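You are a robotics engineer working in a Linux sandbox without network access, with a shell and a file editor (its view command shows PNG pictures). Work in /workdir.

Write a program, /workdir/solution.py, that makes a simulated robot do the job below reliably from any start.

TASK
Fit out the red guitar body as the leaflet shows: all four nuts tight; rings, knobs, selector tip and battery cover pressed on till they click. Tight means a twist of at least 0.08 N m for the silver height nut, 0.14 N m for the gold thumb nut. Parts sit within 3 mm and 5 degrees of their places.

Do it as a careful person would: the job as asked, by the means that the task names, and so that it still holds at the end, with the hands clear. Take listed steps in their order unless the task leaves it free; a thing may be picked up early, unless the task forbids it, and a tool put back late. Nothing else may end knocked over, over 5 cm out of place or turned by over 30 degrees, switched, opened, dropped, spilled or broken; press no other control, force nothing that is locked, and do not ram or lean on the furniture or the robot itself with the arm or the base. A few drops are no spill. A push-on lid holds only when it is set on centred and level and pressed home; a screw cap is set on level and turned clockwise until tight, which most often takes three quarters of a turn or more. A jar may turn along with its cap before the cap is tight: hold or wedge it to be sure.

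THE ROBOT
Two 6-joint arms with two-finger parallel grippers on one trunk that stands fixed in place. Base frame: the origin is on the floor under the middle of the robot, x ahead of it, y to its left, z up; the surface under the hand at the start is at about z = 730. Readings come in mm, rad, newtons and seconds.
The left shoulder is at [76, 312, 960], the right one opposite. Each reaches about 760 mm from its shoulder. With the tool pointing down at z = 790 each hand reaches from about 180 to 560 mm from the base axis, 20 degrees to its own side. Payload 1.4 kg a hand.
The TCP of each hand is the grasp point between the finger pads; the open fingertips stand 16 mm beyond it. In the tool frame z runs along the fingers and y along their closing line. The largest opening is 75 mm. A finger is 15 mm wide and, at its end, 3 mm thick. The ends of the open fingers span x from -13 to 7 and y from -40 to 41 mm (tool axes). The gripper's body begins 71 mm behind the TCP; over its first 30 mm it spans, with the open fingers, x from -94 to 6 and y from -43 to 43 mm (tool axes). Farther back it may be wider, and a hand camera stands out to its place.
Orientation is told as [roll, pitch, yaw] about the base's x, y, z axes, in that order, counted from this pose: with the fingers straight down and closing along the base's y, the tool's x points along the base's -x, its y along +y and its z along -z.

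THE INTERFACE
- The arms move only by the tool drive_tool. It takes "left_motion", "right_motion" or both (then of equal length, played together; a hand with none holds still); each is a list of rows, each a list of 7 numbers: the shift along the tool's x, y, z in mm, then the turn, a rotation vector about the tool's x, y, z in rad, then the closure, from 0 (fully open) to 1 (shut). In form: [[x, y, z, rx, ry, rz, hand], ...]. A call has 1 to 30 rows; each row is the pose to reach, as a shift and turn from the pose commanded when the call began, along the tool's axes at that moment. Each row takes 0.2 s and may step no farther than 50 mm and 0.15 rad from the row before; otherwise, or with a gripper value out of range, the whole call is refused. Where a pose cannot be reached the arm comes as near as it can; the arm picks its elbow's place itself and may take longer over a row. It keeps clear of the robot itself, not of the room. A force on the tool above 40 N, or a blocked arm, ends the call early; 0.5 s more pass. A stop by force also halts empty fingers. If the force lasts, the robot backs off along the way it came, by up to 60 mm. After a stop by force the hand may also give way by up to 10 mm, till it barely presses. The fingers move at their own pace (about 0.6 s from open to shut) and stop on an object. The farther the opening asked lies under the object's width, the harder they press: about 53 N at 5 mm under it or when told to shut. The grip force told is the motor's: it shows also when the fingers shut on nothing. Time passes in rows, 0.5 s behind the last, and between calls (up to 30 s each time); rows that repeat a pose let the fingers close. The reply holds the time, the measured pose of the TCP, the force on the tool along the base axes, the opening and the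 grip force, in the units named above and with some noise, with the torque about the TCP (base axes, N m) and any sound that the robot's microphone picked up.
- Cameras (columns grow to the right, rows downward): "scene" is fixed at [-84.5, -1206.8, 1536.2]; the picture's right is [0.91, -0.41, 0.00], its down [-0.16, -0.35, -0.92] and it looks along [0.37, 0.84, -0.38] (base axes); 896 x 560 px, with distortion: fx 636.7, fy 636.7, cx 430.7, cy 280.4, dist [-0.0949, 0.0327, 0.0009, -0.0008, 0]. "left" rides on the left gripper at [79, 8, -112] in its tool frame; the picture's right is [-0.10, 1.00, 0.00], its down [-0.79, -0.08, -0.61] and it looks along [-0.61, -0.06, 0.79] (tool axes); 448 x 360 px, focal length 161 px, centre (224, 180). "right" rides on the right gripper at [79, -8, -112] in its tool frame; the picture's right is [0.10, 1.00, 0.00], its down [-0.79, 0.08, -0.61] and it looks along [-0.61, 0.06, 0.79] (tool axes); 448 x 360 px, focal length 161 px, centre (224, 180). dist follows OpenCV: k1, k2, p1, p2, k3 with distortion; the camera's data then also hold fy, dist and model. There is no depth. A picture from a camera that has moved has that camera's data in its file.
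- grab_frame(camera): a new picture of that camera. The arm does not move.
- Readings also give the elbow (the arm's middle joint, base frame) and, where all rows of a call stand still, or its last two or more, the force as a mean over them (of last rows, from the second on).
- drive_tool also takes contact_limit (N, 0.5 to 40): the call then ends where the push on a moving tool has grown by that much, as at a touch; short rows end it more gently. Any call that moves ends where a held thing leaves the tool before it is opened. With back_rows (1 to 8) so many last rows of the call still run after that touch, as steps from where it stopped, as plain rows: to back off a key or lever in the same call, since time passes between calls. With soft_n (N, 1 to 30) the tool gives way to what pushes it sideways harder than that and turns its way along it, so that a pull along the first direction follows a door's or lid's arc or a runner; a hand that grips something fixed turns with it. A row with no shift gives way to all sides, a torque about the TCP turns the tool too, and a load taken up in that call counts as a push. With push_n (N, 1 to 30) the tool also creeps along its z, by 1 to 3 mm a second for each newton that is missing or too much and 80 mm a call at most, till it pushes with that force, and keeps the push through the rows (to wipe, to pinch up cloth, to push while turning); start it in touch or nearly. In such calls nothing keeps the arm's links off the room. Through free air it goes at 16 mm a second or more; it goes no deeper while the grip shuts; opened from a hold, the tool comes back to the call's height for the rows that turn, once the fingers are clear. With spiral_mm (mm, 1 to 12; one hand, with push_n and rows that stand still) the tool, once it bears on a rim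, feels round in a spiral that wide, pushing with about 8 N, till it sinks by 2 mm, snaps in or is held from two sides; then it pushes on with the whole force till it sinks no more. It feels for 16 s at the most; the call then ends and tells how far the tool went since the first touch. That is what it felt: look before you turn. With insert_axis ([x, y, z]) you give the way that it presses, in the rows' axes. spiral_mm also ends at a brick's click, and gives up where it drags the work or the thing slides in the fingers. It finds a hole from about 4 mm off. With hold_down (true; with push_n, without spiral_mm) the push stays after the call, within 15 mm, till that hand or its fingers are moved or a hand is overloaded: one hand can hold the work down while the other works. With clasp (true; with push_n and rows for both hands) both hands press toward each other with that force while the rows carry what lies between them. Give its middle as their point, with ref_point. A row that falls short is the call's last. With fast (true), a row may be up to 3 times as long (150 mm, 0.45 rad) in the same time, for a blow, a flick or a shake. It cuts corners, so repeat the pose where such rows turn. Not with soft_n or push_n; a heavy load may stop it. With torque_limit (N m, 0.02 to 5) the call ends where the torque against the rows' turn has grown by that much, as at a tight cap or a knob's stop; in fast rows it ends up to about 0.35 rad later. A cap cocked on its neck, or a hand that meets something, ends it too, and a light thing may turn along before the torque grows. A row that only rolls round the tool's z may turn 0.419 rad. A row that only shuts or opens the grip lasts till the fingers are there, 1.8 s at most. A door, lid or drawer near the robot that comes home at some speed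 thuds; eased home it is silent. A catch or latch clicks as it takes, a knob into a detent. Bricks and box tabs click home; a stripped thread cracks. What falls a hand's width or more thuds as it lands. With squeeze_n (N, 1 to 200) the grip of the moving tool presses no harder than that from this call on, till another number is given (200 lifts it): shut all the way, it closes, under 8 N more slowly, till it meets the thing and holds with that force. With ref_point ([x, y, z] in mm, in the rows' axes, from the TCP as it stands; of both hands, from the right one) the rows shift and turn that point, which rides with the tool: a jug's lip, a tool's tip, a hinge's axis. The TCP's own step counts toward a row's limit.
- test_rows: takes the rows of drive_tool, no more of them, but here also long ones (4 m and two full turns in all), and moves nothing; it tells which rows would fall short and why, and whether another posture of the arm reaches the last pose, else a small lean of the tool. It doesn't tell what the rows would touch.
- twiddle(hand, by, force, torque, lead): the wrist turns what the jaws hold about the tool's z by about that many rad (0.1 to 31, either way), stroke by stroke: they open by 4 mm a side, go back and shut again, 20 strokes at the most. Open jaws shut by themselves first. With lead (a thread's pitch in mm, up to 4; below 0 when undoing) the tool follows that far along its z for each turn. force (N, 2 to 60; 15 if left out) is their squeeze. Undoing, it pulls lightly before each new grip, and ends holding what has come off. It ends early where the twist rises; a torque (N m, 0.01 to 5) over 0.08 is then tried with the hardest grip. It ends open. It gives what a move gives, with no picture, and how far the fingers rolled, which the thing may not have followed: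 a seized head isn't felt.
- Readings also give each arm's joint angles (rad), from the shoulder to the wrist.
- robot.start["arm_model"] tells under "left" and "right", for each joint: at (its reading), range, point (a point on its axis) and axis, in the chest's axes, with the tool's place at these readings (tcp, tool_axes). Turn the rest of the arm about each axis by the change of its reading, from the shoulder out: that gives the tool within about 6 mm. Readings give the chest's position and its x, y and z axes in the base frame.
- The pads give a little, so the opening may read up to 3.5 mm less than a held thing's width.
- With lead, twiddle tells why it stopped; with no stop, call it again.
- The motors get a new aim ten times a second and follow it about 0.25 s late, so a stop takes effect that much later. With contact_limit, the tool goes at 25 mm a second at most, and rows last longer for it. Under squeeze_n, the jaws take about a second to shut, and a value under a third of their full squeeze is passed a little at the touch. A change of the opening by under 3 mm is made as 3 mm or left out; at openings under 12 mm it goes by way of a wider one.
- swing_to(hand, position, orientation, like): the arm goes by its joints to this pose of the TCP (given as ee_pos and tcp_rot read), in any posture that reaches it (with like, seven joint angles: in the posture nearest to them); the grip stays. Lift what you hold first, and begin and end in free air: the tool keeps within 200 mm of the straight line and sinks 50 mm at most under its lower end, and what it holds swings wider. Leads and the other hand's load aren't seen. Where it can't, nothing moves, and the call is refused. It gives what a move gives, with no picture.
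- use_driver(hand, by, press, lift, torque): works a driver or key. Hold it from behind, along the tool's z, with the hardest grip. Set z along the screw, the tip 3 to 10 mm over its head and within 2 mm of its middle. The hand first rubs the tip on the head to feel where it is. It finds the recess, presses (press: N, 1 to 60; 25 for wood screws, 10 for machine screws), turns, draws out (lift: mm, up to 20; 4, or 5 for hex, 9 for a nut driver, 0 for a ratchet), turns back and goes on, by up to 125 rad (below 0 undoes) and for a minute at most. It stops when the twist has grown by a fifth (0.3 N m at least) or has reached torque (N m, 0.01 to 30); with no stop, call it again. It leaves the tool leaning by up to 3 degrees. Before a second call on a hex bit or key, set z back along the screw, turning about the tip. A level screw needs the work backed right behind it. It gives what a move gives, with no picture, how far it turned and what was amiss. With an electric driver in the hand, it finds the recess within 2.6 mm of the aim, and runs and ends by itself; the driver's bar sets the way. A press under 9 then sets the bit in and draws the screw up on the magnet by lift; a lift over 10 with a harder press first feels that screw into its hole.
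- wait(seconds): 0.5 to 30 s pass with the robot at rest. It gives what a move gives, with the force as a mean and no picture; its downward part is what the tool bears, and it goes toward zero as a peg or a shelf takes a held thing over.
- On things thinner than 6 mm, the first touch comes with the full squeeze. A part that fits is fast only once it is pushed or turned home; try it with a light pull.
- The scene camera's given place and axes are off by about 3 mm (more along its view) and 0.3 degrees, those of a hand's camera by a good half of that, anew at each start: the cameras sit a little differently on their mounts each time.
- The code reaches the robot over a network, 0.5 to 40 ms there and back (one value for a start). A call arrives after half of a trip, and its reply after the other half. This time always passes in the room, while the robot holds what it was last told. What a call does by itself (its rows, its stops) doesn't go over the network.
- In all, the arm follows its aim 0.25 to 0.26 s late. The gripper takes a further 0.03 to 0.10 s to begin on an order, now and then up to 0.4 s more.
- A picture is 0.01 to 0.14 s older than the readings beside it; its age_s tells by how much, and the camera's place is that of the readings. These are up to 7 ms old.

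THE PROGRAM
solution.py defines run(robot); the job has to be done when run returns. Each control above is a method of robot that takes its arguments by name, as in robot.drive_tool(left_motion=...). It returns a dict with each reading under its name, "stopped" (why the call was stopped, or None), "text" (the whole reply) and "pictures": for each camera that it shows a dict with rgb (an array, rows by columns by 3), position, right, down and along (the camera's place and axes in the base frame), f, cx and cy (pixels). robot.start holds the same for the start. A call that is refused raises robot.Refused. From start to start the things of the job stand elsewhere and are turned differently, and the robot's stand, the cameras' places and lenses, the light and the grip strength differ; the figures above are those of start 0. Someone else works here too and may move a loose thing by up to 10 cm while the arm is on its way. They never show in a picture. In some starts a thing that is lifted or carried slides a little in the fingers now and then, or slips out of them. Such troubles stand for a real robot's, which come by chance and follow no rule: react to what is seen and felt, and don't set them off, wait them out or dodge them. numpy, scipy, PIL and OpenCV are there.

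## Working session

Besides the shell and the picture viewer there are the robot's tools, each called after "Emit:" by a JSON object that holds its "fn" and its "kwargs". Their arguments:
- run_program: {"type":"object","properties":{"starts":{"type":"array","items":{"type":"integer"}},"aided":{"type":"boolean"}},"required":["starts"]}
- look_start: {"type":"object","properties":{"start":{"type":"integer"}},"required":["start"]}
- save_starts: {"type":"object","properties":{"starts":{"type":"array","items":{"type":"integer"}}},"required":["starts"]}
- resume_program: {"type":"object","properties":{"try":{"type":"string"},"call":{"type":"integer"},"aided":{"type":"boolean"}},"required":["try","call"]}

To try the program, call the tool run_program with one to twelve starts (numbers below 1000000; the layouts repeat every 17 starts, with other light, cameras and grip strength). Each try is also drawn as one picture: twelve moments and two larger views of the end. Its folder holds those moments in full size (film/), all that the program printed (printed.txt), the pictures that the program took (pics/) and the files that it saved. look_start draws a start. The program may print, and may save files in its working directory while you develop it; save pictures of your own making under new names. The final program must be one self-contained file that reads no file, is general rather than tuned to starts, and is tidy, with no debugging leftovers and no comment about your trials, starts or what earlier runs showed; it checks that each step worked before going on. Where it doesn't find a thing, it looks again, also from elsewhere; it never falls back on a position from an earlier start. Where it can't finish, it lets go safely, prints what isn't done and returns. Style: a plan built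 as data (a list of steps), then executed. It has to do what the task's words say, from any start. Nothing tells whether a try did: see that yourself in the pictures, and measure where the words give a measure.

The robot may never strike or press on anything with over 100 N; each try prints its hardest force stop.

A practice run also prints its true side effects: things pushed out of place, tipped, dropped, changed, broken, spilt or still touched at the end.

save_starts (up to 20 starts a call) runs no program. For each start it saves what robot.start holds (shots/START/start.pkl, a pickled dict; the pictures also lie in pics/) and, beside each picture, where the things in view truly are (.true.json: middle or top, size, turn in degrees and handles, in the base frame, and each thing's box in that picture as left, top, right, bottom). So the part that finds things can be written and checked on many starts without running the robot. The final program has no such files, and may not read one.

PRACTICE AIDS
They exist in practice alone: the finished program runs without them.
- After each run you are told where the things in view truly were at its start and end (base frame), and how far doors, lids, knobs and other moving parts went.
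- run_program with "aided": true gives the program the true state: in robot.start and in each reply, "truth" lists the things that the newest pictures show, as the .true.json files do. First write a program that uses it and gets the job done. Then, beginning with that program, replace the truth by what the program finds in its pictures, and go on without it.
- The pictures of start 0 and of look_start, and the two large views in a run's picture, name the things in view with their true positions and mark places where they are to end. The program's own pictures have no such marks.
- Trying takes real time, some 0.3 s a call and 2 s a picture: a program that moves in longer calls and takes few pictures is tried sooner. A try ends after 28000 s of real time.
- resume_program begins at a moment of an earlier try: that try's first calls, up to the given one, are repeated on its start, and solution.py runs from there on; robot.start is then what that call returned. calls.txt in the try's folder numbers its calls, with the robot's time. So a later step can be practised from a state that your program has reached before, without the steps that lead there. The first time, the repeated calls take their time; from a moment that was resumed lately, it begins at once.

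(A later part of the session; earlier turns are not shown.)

```bash
cd /workdir && ls && wc -l dev/*.py && tail -5 tmp/net3.log
```

```text
b.sh
build.py
data
dev
dev_ctx6
exp
label.py
label2.py
label3.py
label4.py
lib.py
net.py
off.py
pack.py
pics
r.sh
rl.py
runs
shots
solution.py
start0
tmp
tools.py
truthlist.py
vl.py
   238 dev/10_geom.py
   158 dev/20_shapes.py
   197 dev/25_kinds.py
   136 dev/30_fit.py
   162 dev/40_arm.py
   236 dev/45_hand.py
    66 dev/50_body.py
   215 dev/55_plan.py
   207 dev/60_see.py
   383 dev/70_act.py
   104 dev/80_job.py
   836 dev/95_weights.py
    28 dev/base0.py
    73 dev/base1.py
    25 dev/kin0.py
  3064 total
100 8s loss 0.0528 up 0.097 [0.99 0.71 0.51 0.73 0.51 0.69 0.81 0.78 0.87 0.56 0.72 0.   0.69 0.75]
1000 77s loss 0.1717 up 0.175 [0.98 0.61 0.34 0.52 0.4  0.54 0.69 0.73 0.78 0.46 0.68 0.   0.56 0.52]
5000 422s loss 0.1793 up 0.178 [0.99 0.72 0.5  0.63 0.6  0.64 0.84 0.75 0.78 0.58 0.4  0.   0.61 0.66]
10000 870s loss 0.1737 up 0.115 [0.99 0.66 0.51 0.66 0.52 0.67 0.85 0.77 0.83 0.58 0.57 0.   0.68 0.69]
```

```bash
cd /workdir && cat dev/10_geom.py dev/20_shapes.py dev/25_kinds.py
```

```text
import base64
import contextlib
import functools
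import io
import itertools
import re
import zlib
from dataclasses import dataclass, field
from types import SimpleNamespace

import cv2
import numpy as np
from scipy.spatial import ConvexHull
from scipy.spatial.transform import Rotation

# ---------------------------------------------------------------- geometry

X, Y, Z = np.eye(3)
DOWN = np.diag([-1.0, 1.0, -1.0])  # tool axes with the fingers straight down


def unit(v):
    return v / (np.linalg.norm(v, axis=-1, keepdims=True) + 1e-12)


def cross(a, b):
    i, j = [1, 2, 0], [2, 0, 1]
    return a[..., i] * b[..., j] - a[..., j] * b[..., i]


def rot(vector):
    return cv2.Rodrigues(np.array(vector, float))[0]


def rotvec(R):
    return cv2.Rodrigues(np.ascontiguousarray(R, float))[0].ravel()


def frame(p=(0, 0, 0), R=np.eye(3)):
    T = np.eye(4)
    T[:3, :3], T[:3, 3] = R, p
    return T


def inv(T):
    return frame(-T[:3, :3].T @ T[:3, 3], T[:3, :3].T)


def apply(T, points):
    return np.asarray(points, float) @ T[:3, :3].T + T[:3, 3]


def nudge(T, twist):
    """T shifted by twist[:3] and turned about its own origin by twist[3:], in world axes."""
    return frame(T[:3, 3] + twist[:3], rot(twist[3:]) @ T[:3, :3])


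def twist_to(T, goal):
    return np.r_[goal[:3, 3] - T[:3, 3], rotvec(goal[:3, :3] @ T[:3, :3].T)]


def apart(a, b, lever=50.0):
    """How far two poses differ, with turns counted at this lever."""
    return np.linalg.norm(twist_to(a, b) * np.repeat([1, lever], 3))


def levelled(T, height):
    """T without its tilt, at this height."""
    return frame([*T[:2, 3], height], rot(np.arctan2(T[1, 0], T[0, 0]) * Z))


def carry(origin, other):
    """The matrix that turns a twist about one origin into the same motion about another."""
    M = np.eye(6)
    M[:3, 3:] = cross(np.eye(3), other - origin).T
    return M


def raised(T, height):
    return frame(T[:3, 3] + height * Z, T[:3, :3])


def angle(a, b):
    return float(np.arccos(np.clip(unit(a) @ unit(b), -1, 1)))


def turn_onto(a, b):
    """The least rotation that takes direction a to direction b."""
    axis = cross(a, b)
    if np.linalg.norm(axis) < 1e-9:
        axis = cross(a, X if abs(a[0]) < 0.9 else Y)
    return rot(unit(axis) * angle(a, b))


def spread(shift, turn):
    """A diagonal pose covariance from standard deviations in mm and rad."""
    return np.diag(np.r_[np.broadcast_to(shift, 3), np.broadcast_to(turn, 3)] ** 2.0)


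def in_axes(R, cov):
    """A pose covariance that is given in a frame's own axes, in the world's."""
    M = np.kron(np.eye(2), R)
    return M @ cov @ M.T


def circle(r, x=0.0, y=0.0, n=24):
    t = np.arange(n) * 2 * np.pi / n
    return np.c_[x + r * np.cos(t), y + r * np.sin(t)]


def rectangle(length, width, x=0.0, y=0.0, corner=0.0):
    signs = np.array([[1, 1], [-1, 1], [-1, -1], [1, -1]])
    centres = signs * [length / 2 - corner, width / 2 - corner] + [x, y]
    if not corner:
        return centres
    t = np.arange(4)[:, None] * np.pi / 2 + np.linspace(0, np.pi / 2, 4)
    return (centres[:, None] + corner * np.stack([np.cos(t), np.sin(t)], -1)).reshape(-1, 2)


def at_height(outline, z):
    return np.c_[outline, np.full(len(outline), float(z))]


class Solid:
    """A convex body: its corners and its bounding planes."""

    def __init__(self, points):
        self.hull = ConvexHull(points)
        self.corners = np.asarray(points, float)[self.hull.vertices]
        self.planes = np.unique(self.hull.equations.round(5), axis=0)
        self.middle = self.corners.mean(0)
        self.radius = np.linalg.norm(self.corners - self.middle, axis=1).max()

    def blocks(self, points, eye):
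        """Which lines of sight from the eye to these points pass through the body."""
        a = points @ self.planes[:, :3].T + self.planes[:, 3]
        b = (self.planes[:, :3] @ eye + self.planes[:, 3]) - a
        t = -a / np.where(np.abs(b) < 1e-9, 1e-9, b)
        enter = np.where(b < 0, t, 0).max(1)
        leave = np.where(b >= 0, t, 1).min(1)
        return (leave - enter) * np.linalg.norm(eye - points, axis=1) > 0.5

    def gap(self, points):
        """A lower bound of each point's distance from the body; negative inside."""
        return (points @ self.planes[:, :3].T + self.planes[:, 3]).max(-1)


class Shape:
    """Convex solids, and samples along the edges that a picture of them may show.

    A sample is a row: point, direction, the normals of the two faces, whether it shows
    only as an outline, weight, and whether it is a pocket's rim (dark inside).
    """

    def __init__(self, step=2.5):
        self.step, self.solids, self.edges = step, [], np.zeros((0, 15))

    def line(self, a, b, n1, n2, smooth=False, weight=1.0, rim=False):
        length = np.linalg.norm(b - a)
        n = max(1, round(length / self.step))
        points = a + (b - a) * ((np.arange(n) + 0.5) / n)[:, None]
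        rest = np.r_[unit(b - a), n1, n2, smooth, weight * length / n / self.step, rim]
        self.edges = np.vstack([self.edges, np.c_[points, np.tile(rest, (n, 1))]])
        return self

    def solid(self, *layers, weight=1.0):
        """Add the convex hull of (outline, height) layers."""
        body = Solid(np.vstack([at_height(*layer) for layer in layers]))
        self.solids.append(body)
        hull = body.hull
        for i, j in np.ndindex(hull.neighbors.shape):
            k = hull.neighbors[i, j]
            n1, n2 = hull.equations[i, :3], hull.equations[k, :3]
            if weight and k > i and n1 @ n2 < 0.9999:
                a, b = hull.points[np.delete(hull.simplices[i], j)]
                self.line(a, b, n1, n2, n1 @ n2 > 0.6, weight)
        return self

    def prism(self, outline, low, high, weight=1.0):
        return self.solid((outline, low), (outline, high), weight=weight)

    def lathe(self, *profile, x=0.0, y=0.0, weight=1.0):
        """Add a turned body from (radius, height) pairs."""
        n = 24 if max(r for r, _ in profile) > 4 else 12
        return self.solid(*[(circle(r, x, y, n), z) for r, z in profile], weight=weight)

    def mark(self, outline, z, side=1, weight=1.0, rim=False):
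        """Add a closed line on a face that looks up (side 1) or down (side -1)."""
        points = at_height(outline, z)
        for a, b in zip(points, np.roll(points, -1, 0)):
            self.line(a, b, side * Z, side * Z, False, weight, rim)
        return self

    def rounded(self, inset):
        """Draw the edges in a little, as they show on a body whose edges are rounded."""
        n1, n2 = self.edges[:, 6:9], self.edges[:, 9:12]
        alike = (n1 * n2).sum(1, keepdims=True)
        self.edges[:, :3] -= inset * (n1 + n2) / (1 + alike) * (alike < 0.9999)
        return self

    def corners(self):
        return np.vstack([body.corners for body in self.solids])

    def skin(self, n):
        """About n even samples of the surface: points, and normals as long as the area that each stands for."""
        faces = np.vstack([body.hull.points[body.hull.simplices] for body in self.solids])
        normals = np.vstack([body.hull.equations[:, :3] for body in self.solids])
        area = np.cumsum(np.linalg.norm(cross(faces[:, 1] - faces[:, 0], faces[:, 2] - faces[:, 0]), axis=1)) / 2
        k = np.arange(n)[:, None] + 0.5
        i = np.searchsorted(area, k[:, 0] / n * area[-1])
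        u, v = np.sqrt(k * 0.7549 % 1), k * 0.5698 % 1
        points = (1 - u) * faces[i, 0] + u * (1 - v) * faces[i, 1] + u * v * faces[i, 2]
        outside = self.gap(points + 0.3 * normals[i]) > 0
        return points[outside], normals[i][outside] * area[-1] / n

    def blocks(self, points, eye):
        hidden = np.zeros(len(points), bool)
        for body in self.solids:
            near = np.linalg.norm(cross(unit(points - eye), body.middle - eye), axis=1) < body.radius
            hidden[near] |= body.blocks(points[near], eye)
        return hidden

    def gap(self, points):
        return np.min([body.gap(points) for body in self.solids], 0)

    def seen_from(self, eye):
        """The edge samples that an eye at this place in the shape's own frame can see."""
        e = self.edges
        sight = unit(eye - e[:, :3])
        f1, f2 = (sight * e[:, 6:9]).sum(1), (sight * e[:, 9:12]).sum(1)
        e = e[np.where(e[:, 12] > 0, f1 * f2 < 0, np.maximum(f1, f2) > 0.12)]
        return e[~self.blocks(e[:, :3] + 0.5 * (e[:, 6:9] + e[:, 9:12]), eye)]

    def outline_only(self):
        shape = Shape()
        shape.edges = self.edges
        return shape


# ---------------------------------------------------------------- the things of the job (mm)

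TABLE_Z, BOARD_Z, BODY_Z = 730.0, 742.0, 778.0
SHAFT_X = 27.6


def pickup_shape():
    side = rectangle(37.3, 69.1, corner=2)
    shape = Shape().solid((side, -11), (side, 11.6), (rectangle(35.3, 67.1, corner=1), 12.6))
    shape.prism(rectangle(34, 66), -13, -11, weight=0).mark(rectangle(36.3, 68.1), 12.7, weight=0.5)
    for x in (-9, 9):
        for y in (np.arange(6) - 2.5) * 10.2:
            shape.mark(circle(2.5, x, y, 6), 13.6, weight=0.6)
    return shape


def bar_shape(width, length, half, y, bore):
    shape = Shape().prism(rectangle(width, length), -half, half)
    return shape.mark(circle(bore, 0, y, 10), half).mark(circle(bore, 0, -y, 10), half).rounded(0.15)


def plate_shape():
    shape = Shape().prism(rectangle(92, 30, corner=9), -2, 1.3)
    for x in (-SHAFT_X, SHAFT_X):
        shape.lathe((8.5, -16.5), (10, -15), (10, -2), x=x, weight=0.5).lathe((5.3, 1.3), (5.3, 3), x=x, weight=0)
        shape.lathe((2.7, 1.3), (2.7, 13.6), (1, 16.5), x=x, weight=1.5)
    return shape.rounded(-0.1)


def selector_shape():
    shape = Shape(2).lathe((8.6, -21), (8.6, -6), weight=0.6).lathe((16, -6), (16, -5))
    return shape.lathe((7.5, -5), (7.5, 4.5)).lathe((1.8, 4.5), (1.8, 18.5), (0.7, 20.5), weight=1.5)


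def battery_shape():
    shape = Shape().prism(rectangle(44.8, 25.4, -1.5), -8.5, 8.5)
    return shape.prism(rectangle(3, 18, 22.4), -3, 3, weight=0).rounded(0.35)


def ring_shape():
    outer, inner = rectangle(52, 92), rectangle(39.6, 72.1)
    shape = Shape()
    shape.edges = Shape().prism(outer, -4, 4).mark(inner, 4).mark(inner, -4).rounded(0.25).edges
    for i in range(4):
        shape.prism(np.array([outer[i - 1], outer[i], inner[i], inner[i - 1]]), -4, 4, weight=0)
    return shape


def nut_shape(r, half, bore):
    shape = Shape(2).lathe((r, -half), (r, half))
    return shape.mark(circle(bore, n=10), half).mark(circle(bore, n=10), -half, -1).rounded(0.15)


def knob_shape():
    shape = Shape(2).lathe((10.6, -7.9), (10, 5.3), (8.6, 8.4)).lathe((10, -8.5), (10, -7.9), weight=0)
    return shape.mark(circle(8.5), 8.5, weight=1.5).mark(circle(3.2, n=10), -8.5, -1, weight=0.3)


def tip_shape():
    dome = [(5.9 * np.cos(t), 5 + 4.6 * np.sin(t)) for t in (0, 0.45, 0.9, 1.35)]
    return Shape(1.5).lathe((6, -9.5), *dome).mark(circle(2.1, n=10), -9.5, -1)


def cover_shape():
    shape = Shape().prism(rectangle(66, 58, corner=2.7), -4, -0.9)
    return shape.prism(rectangle(33, 11.2), -0.9, 9, weight=0.4).prism(rectangle(56, 48), -9, -4, weight=0).rounded(0.3)


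def finger_shape(side):
    """One finger about the TCP, with its inner face at y = 0, and the outline that the camera sees."""
    def section(front, back, outer, outer_back):
        return np.array([[front, 0], [front, outer], [back, outer_back], [back, 0]]) * [1, side]
    waist = (section(7, -22, 5.2, 3), -7)
    shape = Shape(2).solid((section(7, -5, 2, 2), 15.5), waist, weight=0)
    shape.solid(waist, (section(8, -80, 26, 12), -64), weight=0)
    facing = unit(np.array([0.6, 0, -0.8]))
    for nodes in ([[8.1, 0.7, 13.7], [6.8, 4.2, 3.5], [6.8, 5.2, -7.5], [7.7, 20.4, -47.5]],
                  [[-3.7, -0.4, 13.7], [-17, -0.4, -1.5], [-49.5, 1.9, -37.5]]):
        nodes = np.array(nodes) * [1, side, 1]
        for a, b in zip(nodes, nodes[1:]):
            shape.line(a, b, facing, facing)
    return shape


FINGERS = {side: finger_shape(side) for side in (-1, 1)}
PALM = Shape().prism(rectangle(104, 96, -42), -101, -60, weight=0).lathe((34, -240), (34, -101), x=-44, weight=0)


def hand_pieces(width):
    return [(FINGERS[side], frame([0, side * width / 2, 0])) for side in (-1, 1)] + [(PALM, np.eye(4))]


# The guitar body's frame lies in its top face, with x toward the neck.
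OUTLINE = np.array([
    (-170, 0), (-167, 35), (-160, 66), (-144, 97), (-119, 118), (-91, 126), (-56, 124), (-35, 114), (-10, 97),
    (10, 90), (30, 88), (50, 93), (81, 104), (116, 108), (147, 102), (167, 90), (172, 77), (162, 60), (131, 50),
    (111, 35), (106, 19), (106, -22), (94, -48), (107, -73), (107, -94), (93, -106), (71, -109), (40, -100),
    (15, -90), (-5, -87), (-30, -92), (-56, -106), (-81, -123), (-111, -126), (-137, -117), (-154, -97),
    (-165, -63), (-169, -30)], float)
BOARD, TABLE = rectangle(850, 330, 3.2, -20.1), rectangle(1400, 470, 0, 15)
LEAFLET_X, LEAFLET_Y, LEAFLET_SLOPE = 240, 198, 3.0  # the room that the leaflet takes as it leans behind the board
TAIL_X, TAIL_Y, TAIL_TOP = -126.5, 41.0, 25.0
BRIDGE_X, BRIDGE_Y, BRIDGE_TOP = -79.3, 37.0, 21.0
PICKUP_X = (-28.5, 47.6)
PLATE_AT, BATTERY_AT, SELECTOR_AT = (-94.0, -83.1), (-88.5, 88.0), (65.7, -78.2)


def pocket_shapes():
    """Each pocket's rim, and the hollow under it."""
    def pocket(rim, depth, *hollows):
        hollow = Shape()
        for outline in hollows or [rim]:
            hollow.prism(outline, -depth, 1, weight=0)
        return Shape(3).mark(rim, 0, rim=True), hollow
    corner = np.array([[49.5, 27.4], [21.2, 27.4], [21.2, 48]]) / 2
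    half = np.vstack([corner, corner[::-1] * [-1, 1]])
    return {"silver pickup": pocket(rectangle(38.9, 70.9, PICKUP_X[0]), 14),
            "black pickup": pocket(rectangle(38.9, 70.9, PICKUP_X[1]), 14),
            "plate": pocket(rectangle(79.2, 21.7, *PLATE_AT), 17),
            "battery": pocket(np.vstack([half, -half]) + BATTERY_AT, 22.5,
                              rectangle(49.5, 27.4, *BATTERY_AT), rectangle(21.2, 48, *BATTERY_AT)),
            "selector": pocket(circle(9.5, *SELECTOR_AT, 16), 18)}


class Body(Shape):
    """The guitar body, which hides what lies behind it or in it, except through its pockets."""

    def __init__(self):
        super().__init__()
        x, y = OUTLINE.T
        for part in (x <= -30, (x >= -35) & (x <= 50), (x >= 30) & (y > 0), (x >= 40) & (x <= 107) & (y < 95)):
            self.prism(OUTLINE[part], BOARD_Z - BODY_Z, -0.5, weight=0)

    def blocks(self, points, eye):
        hidden = super().blocks(points, eye)
        under = points[hidden]
        crossing = under + (eye - under) * (-under[:, 2:] / (eye[2] - under[:, 2:]))
        hidden[hidden] = np.min([hollow.gap(crossing) for hollow in HOLLOWS], 0) > 0
        return hidden


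def posts_shape():
    shape = Shape(2)
    for x, y, top in ((TAIL_X, TAIL_Y, TAIL_TOP), (BRIDGE_X, BRIDGE_Y, BRIDGE_TOP)):
        for side in (-1, 1):
            shape.lathe((2.2, 0), (2.2, top - 1.5), (1, top), x=x, y=side * y)
    return shape


POCKETS = {name: rim for name, (rim, _) in pocket_shapes().items()}
HOLLOWS = [hollow for _, hollow in pocket_shapes().values()]
BODY, POSTS = Body(), posts_shape()
BODY_PLAY = spread([1.5, 1.5, 0.05], [1e-4, 1e-4, 0.008])  # how far the body shifts between its pegs
BOARD_EDGE = Shape(10).mark(BOARD, BOARD_Z - BODY_Z, weight=0.7)
BOARD_EDGE.solids = BODY.solids
LEAFLET = Shape().solid((rectangle(2 * LEAFLET_X, 100, 0, LEAFLET_Y + 50), TABLE_Z - BODY_Z),
                        (rectangle(2 * LEAFLET_X, 10, 0, LEAFLET_Y + 95), 280), weight=0)


# ---------------------------------------------------------------- the parts and the ways to hold them

FULL_OPENING = 75.0
ROUND = 24  # so many turns about its axis stand for all those of a round part
PAD = np.array([[7, 16], [-7, 16], [-22, -10], [7, -10]], float)  # a finger's inner face (x, z)
LEANS = 48  # steps of the fingers' direction about the closing line
SIGHTS = unit(np.array([rot(2.4 * i * Z) @ [np.sqrt(1 - z * z), 0, z] for i, z in enumerate(np.linspace(-1, 1, 200))]))


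def hand_points():
    """Points on the hand, how each moves with the opening and with the camera's side, and which are the fingertips'."""
    finger = [(x, y, 16, 1) for x in (-7.5, -2.5, 2.5, 7) for y in (0, 2.5)]
    finger += [(x, y, z, 1) for back, outer, z in ((-10.5, 3.4, 11), (-13.5, 4, 6), (-17, 4.6, 0), (-22, 5.2, -7))
               for x in (back, 7) for y in (0, outer)]
    finger += [(x, y, z, 0) for back, outer, z in ((-36, 10, -21), (-50, 15, -35), (-92, 20, -50), (-92, 25, -64))
               for x, y in ((back, 0), (back, outer / 2), (back / 2, outer * 0.7), (8, 0), (8, outer))]
    points = [(x, side * y, z, side / 2, 0, tip) for x, y, z, tip in finger for side in (-1, 1)]
    body = [(x, -66) for x in (-94, -70, -45, -20, 8)] + [(-94, -101), (8, -101)]
    points += [(x, y, z, 0, 0, 0) for x, z in body for y in np.linspace(-44, 44, 6)]
    camera = ((58, -108), (72, -98), (88, -104), (100, -120))
    points += [(x, y, z, 0, 1, 0) for x, z in camera for y in (-15, 0, 15)]
    points += [(-44 + x, y, z, 0, 0, 0) for z in (-150, -230) for x, y in circle(36, n=6)]
    points = np.array(points, float)
    return points[:, :3], points[:, 3:4] * Y, points[:, 4:5] * Y, points[:, 5].astype(int)


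HAND, HAND_OPENS, HAND_CAMERA, HAND_TIP = hand_points()


def hand_at(width, camera_y=0.0):
    return HAND + HAND_CAMERA * camera_y + HAND_OPENS * np.asarray(width, float)[..., None, None]


@dataclass(eq=False)
class Pinch:
    """Two opposite sides of a part: the middle between them, the closing line, the width,
    and half of the line along which the pads should touch."""
    centre: tuple
    axis: np.ndarray
    width: float
    line: np.ndarray
    cost: float = 0.0
    final: bool = True  # whether the part can be fitted in this hold


@dataclass(eq=False)
class Kind:
    name: str
    shape: Shape
    pinches: list
    turns: int = 2  # how many turns about its z leave it the same
    two_sided: bool = False  # the same upside down
    topple: float = 0.0  # the slant (rad) from which it is sure to fall upright
    lies: tuple = (Z,)  # which of its axes may point up where it is found
    rests: tuple = (Z,)  # and which when it is set down
    count: int = 1

    def __post_init__(self):
        self.corners = self.shape.corners()
        self.skin, self.facing = self.shape.skin(300)
        self.area = np.maximum(self.facing @ unit(np.ones(3)), 0).sum()
        self.round = self.turns == ROUND
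        self.radius = np.linalg.norm(self.corners[:, :2], axis=1).max()
        self.bottom, self.top = self.corners[:, 2].min(), self.corners[:, 2].max()
        alike = [rot(2 * np.pi * i / self.turns * Z) for i in range(self.turns)]
        self.alike = np.array([frame(R=R) for R in alike + [R @ rot(np.pi * Y) for R in alike if self.two_sided]])

    def edge_sights(self):
        """For each way to look at the part, which of its edge samples it does not hide itself."""
        e = self.shape.edges
        return np.array([~self.shape.blocks(e[:, :3] + 0.7 * (e[:, 6:9] + e[:, 9:12]), 170 * way) for way in SIGHTS])

    def edge_length(self):
        return np.mean([self.shape.seen_from(170 * way)[:, 13].sum() for way in SIGHTS[::10]])

    def nearest(self, pose, other):
        """Of the poses that leave the part lying as it does, the one nearest to the other."""
        best = min(pose @ self.alike, key=lambda T: apart(T, other))
        return frame(pose[:3, 3], turn_onto(other[:3, 2], best[:3, 2]) @ other[:3, :3]) if self.round else best

    def pad_spots(self, pinch, R):
        """Where on the pads a pinch may lie, the best place for each height, with the length that they touch."""
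        spots = np.array([[x, 0, z] for x in np.arange(-8, 14.0) for z in np.arange(0, 25.0)])
        across = cross(pinch.axis, unit(pinch.line))
        touch = np.linspace(-1, 1, 15)[:, None] * pinch.line + np.array([-2, 0, 2])[:, None, None] * across
        edges = np.roll(PAD, -1, 0) - PAD
        inward = unit(np.c_[-edges[:, 1], edges[:, 0]])
        on_pad = (touch @ R + spots[:, None, None])[..., ::2] @ inward.T - (PAD * inward).sum(1)
        lengths = np.clip(on_pad.min(-1) + 0.5, 0, 1).mean(-1) * 2 * np.linalg.norm(pinch.line)
        held = np.minimum(0.7 * lengths.min(1) + 0.3 * lengths.mean(1), 12) - 0.03 * np.abs(spots[:, 0] - 1)
        best = set()
        for up in self.lies:
            either_way = self.two_sided or self.round and not up[2]
            if abs(up @ pinch.axis) < 0.5 and abs(up @ R[:, 2]) > 0.3 and (either_way or up @ R[:, 2] < 0):
                levels = (spots @ (up @ R) / max(1, self.top / 5)).round()
                best |= {np.where(levels == level, held, 0).argmax() for level in np.unique(levels[held > 2.5])}
        return [(spots[i], held[i]) for i in sorted(best)]

    def grasps(self):
        """The tool's poses in the part's frame, and for each its pinch, its lean and its cost."""
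        poses, rows = [], []
        for (i, pinch), lean in itertools.product(enumerate(self.pinches), range(LEANS)):
            along = rot(2 * np.pi * lean / LEANS * pinch.axis) @ (-Z if abs(pinch.axis[2]) < 0.5 else X)
            R = np.c_[cross(pinch.axis, along), pinch.axis, along]
            for spot, held in self.pad_spots(pinch, R):
                T = frame(pinch.centre - R @ spot, R)
                if self.shape.gap(apply(T, hand_at(pinch.width + 2) + 2 * Z)).min() > 0:
                    poses.append(T)
                    rows.append((i, lean, pinch.cost + 8 / held, pinch.width, pinch.final))
        pinch, lean, cost, width, final = np.array(rows).T
        return SimpleNamespace(poses=np.array(poses), pinch=pinch.astype(int), lean=lean.astype(int),
                               cost=cost, width=width, final=final > 0)

    def toppled(self):
        """For each slant, and each grasp of the part held so aslant, the like grasp of the upright part."""
        g, steps, found = self.grasps, round(self.topple * LEANS / (2 * np.pi)), {}
        for step, j in itertools.product(range(-steps, steps + 1), range(len(g.cost))):
            R = rot(2 * np.pi * step / LEANS * g.poses[j, :3, 1])
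            place = resting(self, R, self.bottom * Z) @ g.poses[j, :, 3]
            like = (g.pinch == g.pinch[j]) & (g.lean == (g.lean[j] + step) % LEANS)
            far = np.where(like, np.abs(g.poses[:, 2, 3] - place[2]), np.inf)
            found.setdefault(step, []).append(far.argmin() if like.any() else j)
        return found


def resting(kind, R, spot):
    """The pose in which a part that is turned so stands on a spot."""
    return frame(spot - (kind.corners @ R.T)[:, 2].min() * Z, R)


def wall_pinches(centre, axis, width, reach):
    along = cross(Z, axis)
    return [Pinch(centre * axis + s * along, side * axis, width, 4 * Z, 1, final=False)
            for s in (-reach, 0, reach) for side in (-1, 1)]


SIDES = (Z, X, -X)
PICKUP_PINCHES = [Pinch((0, 0, 3), X, 38, 10 * Z), Pinch((0, 0, 0), Y, 70, 12 * Z, 3),
                  Pinch((0, 0, 0), Z, 26, 12 * X, 1, final=False)]
TAILPIECE = Kind("tailpiece", bar_shape(18, 102, 6.5, 41, 3.8),
                 [Pinch((0, y, 0), X, 18, 6.5 * Z, abs(y) / 15, final=abs(y) < 30) for y in (0, -22, 22, -44, 44)]
                 + [Pinch((0, 0, 0), Z, 13, 9 * X, 1, final=False)], lies=SIDES + (-Z,), rests=SIDES)
HEIGHT_NUT = Kind("height nut", nut_shape(9.9, 4, 2.7),
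                  [Pinch((0, 0, 0), Y, 20, 4 * Z), Pinch((0, 0, 0), Z, 8, 8 * X, 1, final=False)],
                  ROUND, True, 0.55, lies=(Z, X), rests=(Z, X), count=2)
BRIDGE = Kind("bridge", bar_shape(14, 92, 5, 37, 3.3),
              [Pinch((0, y, 0), X, 14, 5 * Z, abs(y) / 15, final=abs(y) < 30) for y in (0, -20, 20, -40, 40)]
              + [Pinch((0, 0, 0), Z, 10, 7 * X, 1, final=False)], lies=SIDES + (-Z,), rests=SIDES)
THUMB_NUT = Kind("thumb nut", nut_shape(10.4, 6, 3.3),
                 [Pinch((0, 0, 0), Y, 21, 6 * Z), Pinch((0, 0, 0), Z, 12, 8 * X, 1, final=False)],
                 ROUND, True, 0.55, lies=(Z, X), rests=(Z, X), count=2)
SILVER_PICKUP, BLACK_PICKUP = (Kind(colour + " pickup", pickup_shape(), PICKUP_PINCHES, topple=0.4,
                                    lies=SIDES + (-Z,), rests=SIDES) for colour in ("silver", "black"))
RING = Kind("ring", ring_shape(),
            [Pinch((0, 0, 0), X, 52, 4 * Z), *wall_pinches(41, Y, 10, 9), *wall_pinches(22.9, X, 6.2, 24)], count=2)
BATTERY = Kind("battery", battery_shape(),
               [Pinch((0, 0, 0), Y, 26, 8.5 * Z), Pinch((0, 0, 0), X, 48, 8.5 * Z, 1),
                Pinch((0, 0, 0), Z, 17, 12 * Y, 1, final=False)], topple=0.4, lies=(Z, Y, -Y, -Z), rests=(Z, Y, -Y))
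SELECTOR = Kind("selector", selector_shape(),
                [Pinch((0, 0, 0), Y, 15, 4.5 * Z), Pinch((0, 0, 12), Y, 3.6, 7 * Z, 2.5),
                 Pinch((0, 0, -5.5), Y, 32, 4 * Z, 3, final=False)], ROUND, lies=(Z, np.array([0.897, 0, 0.442])))
PLATE = Kind("control plate", plate_shape(),
             [Pinch((x, 0, -0.3), Y, 30, 8 * X, abs(x) / 15, final=not x) for x in (0, -SHAFT_X, SHAFT_X)]
             + [Pinch((SHAFT_X, 0, 9), rot(turn * Z) @ X, 5.4, 5 * Z, 2, final=False) for turn in np.arange(8) * np.pi / 4],
             lies=(Z, Y, -Y), topple=0.3)
COVER = Kind("battery cover", cover_shape(),
             [Pinch((0, 0, 4), Y, 11.2, 5 * Z), Pinch((0, 0, 4), X, 33, 5 * Z, 0.5)], topple=0.4)
TIP = Kind("selector tip", tip_shape(), [Pinch((0, 0, -1.5), Y, 12, 7.5 * Z)], ROUND, topple=0.27,
           lies=(Z, X), rests=(Z, X))
KNOB = Kind("knob", knob_shape(), [Pinch((0, 0, -1), Y, 21, 7 * Z), Pinch((0, 0, 0), Z, 17, 8 * X, 1, final=False)],
            ROUND, topple=0.4, lies=(Z, X, -Z), rests=(Z, X), count=2)
KINDS = [TAILPIECE, HEIGHT_NUT, BRIDGE, THUMB_NUT, SILVER_PICKUP, BLACK_PICKUP, RING, BATTERY, SELECTOR, PLATE,
         COVER, TIP, KNOB]


@dataclass(eq=False)
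class Part:
    kind: Kind
    pose: np.ndarray
    seen_at: float = np.inf  # from how far its pose was found
    fitted: bool = False
    seat: np.ndarray = None  # where a fitted part would be without any play
    turned: float = 0.0  # how far a nut has been turned on its post

    @property
    def place(self):
        return self.pose[:3, 3]

    @property
    def upright(self):
        return (abs(self.pose[2, 2]) if self.kind.two_sided else self.pose[2, 2]) > 0.9995
```

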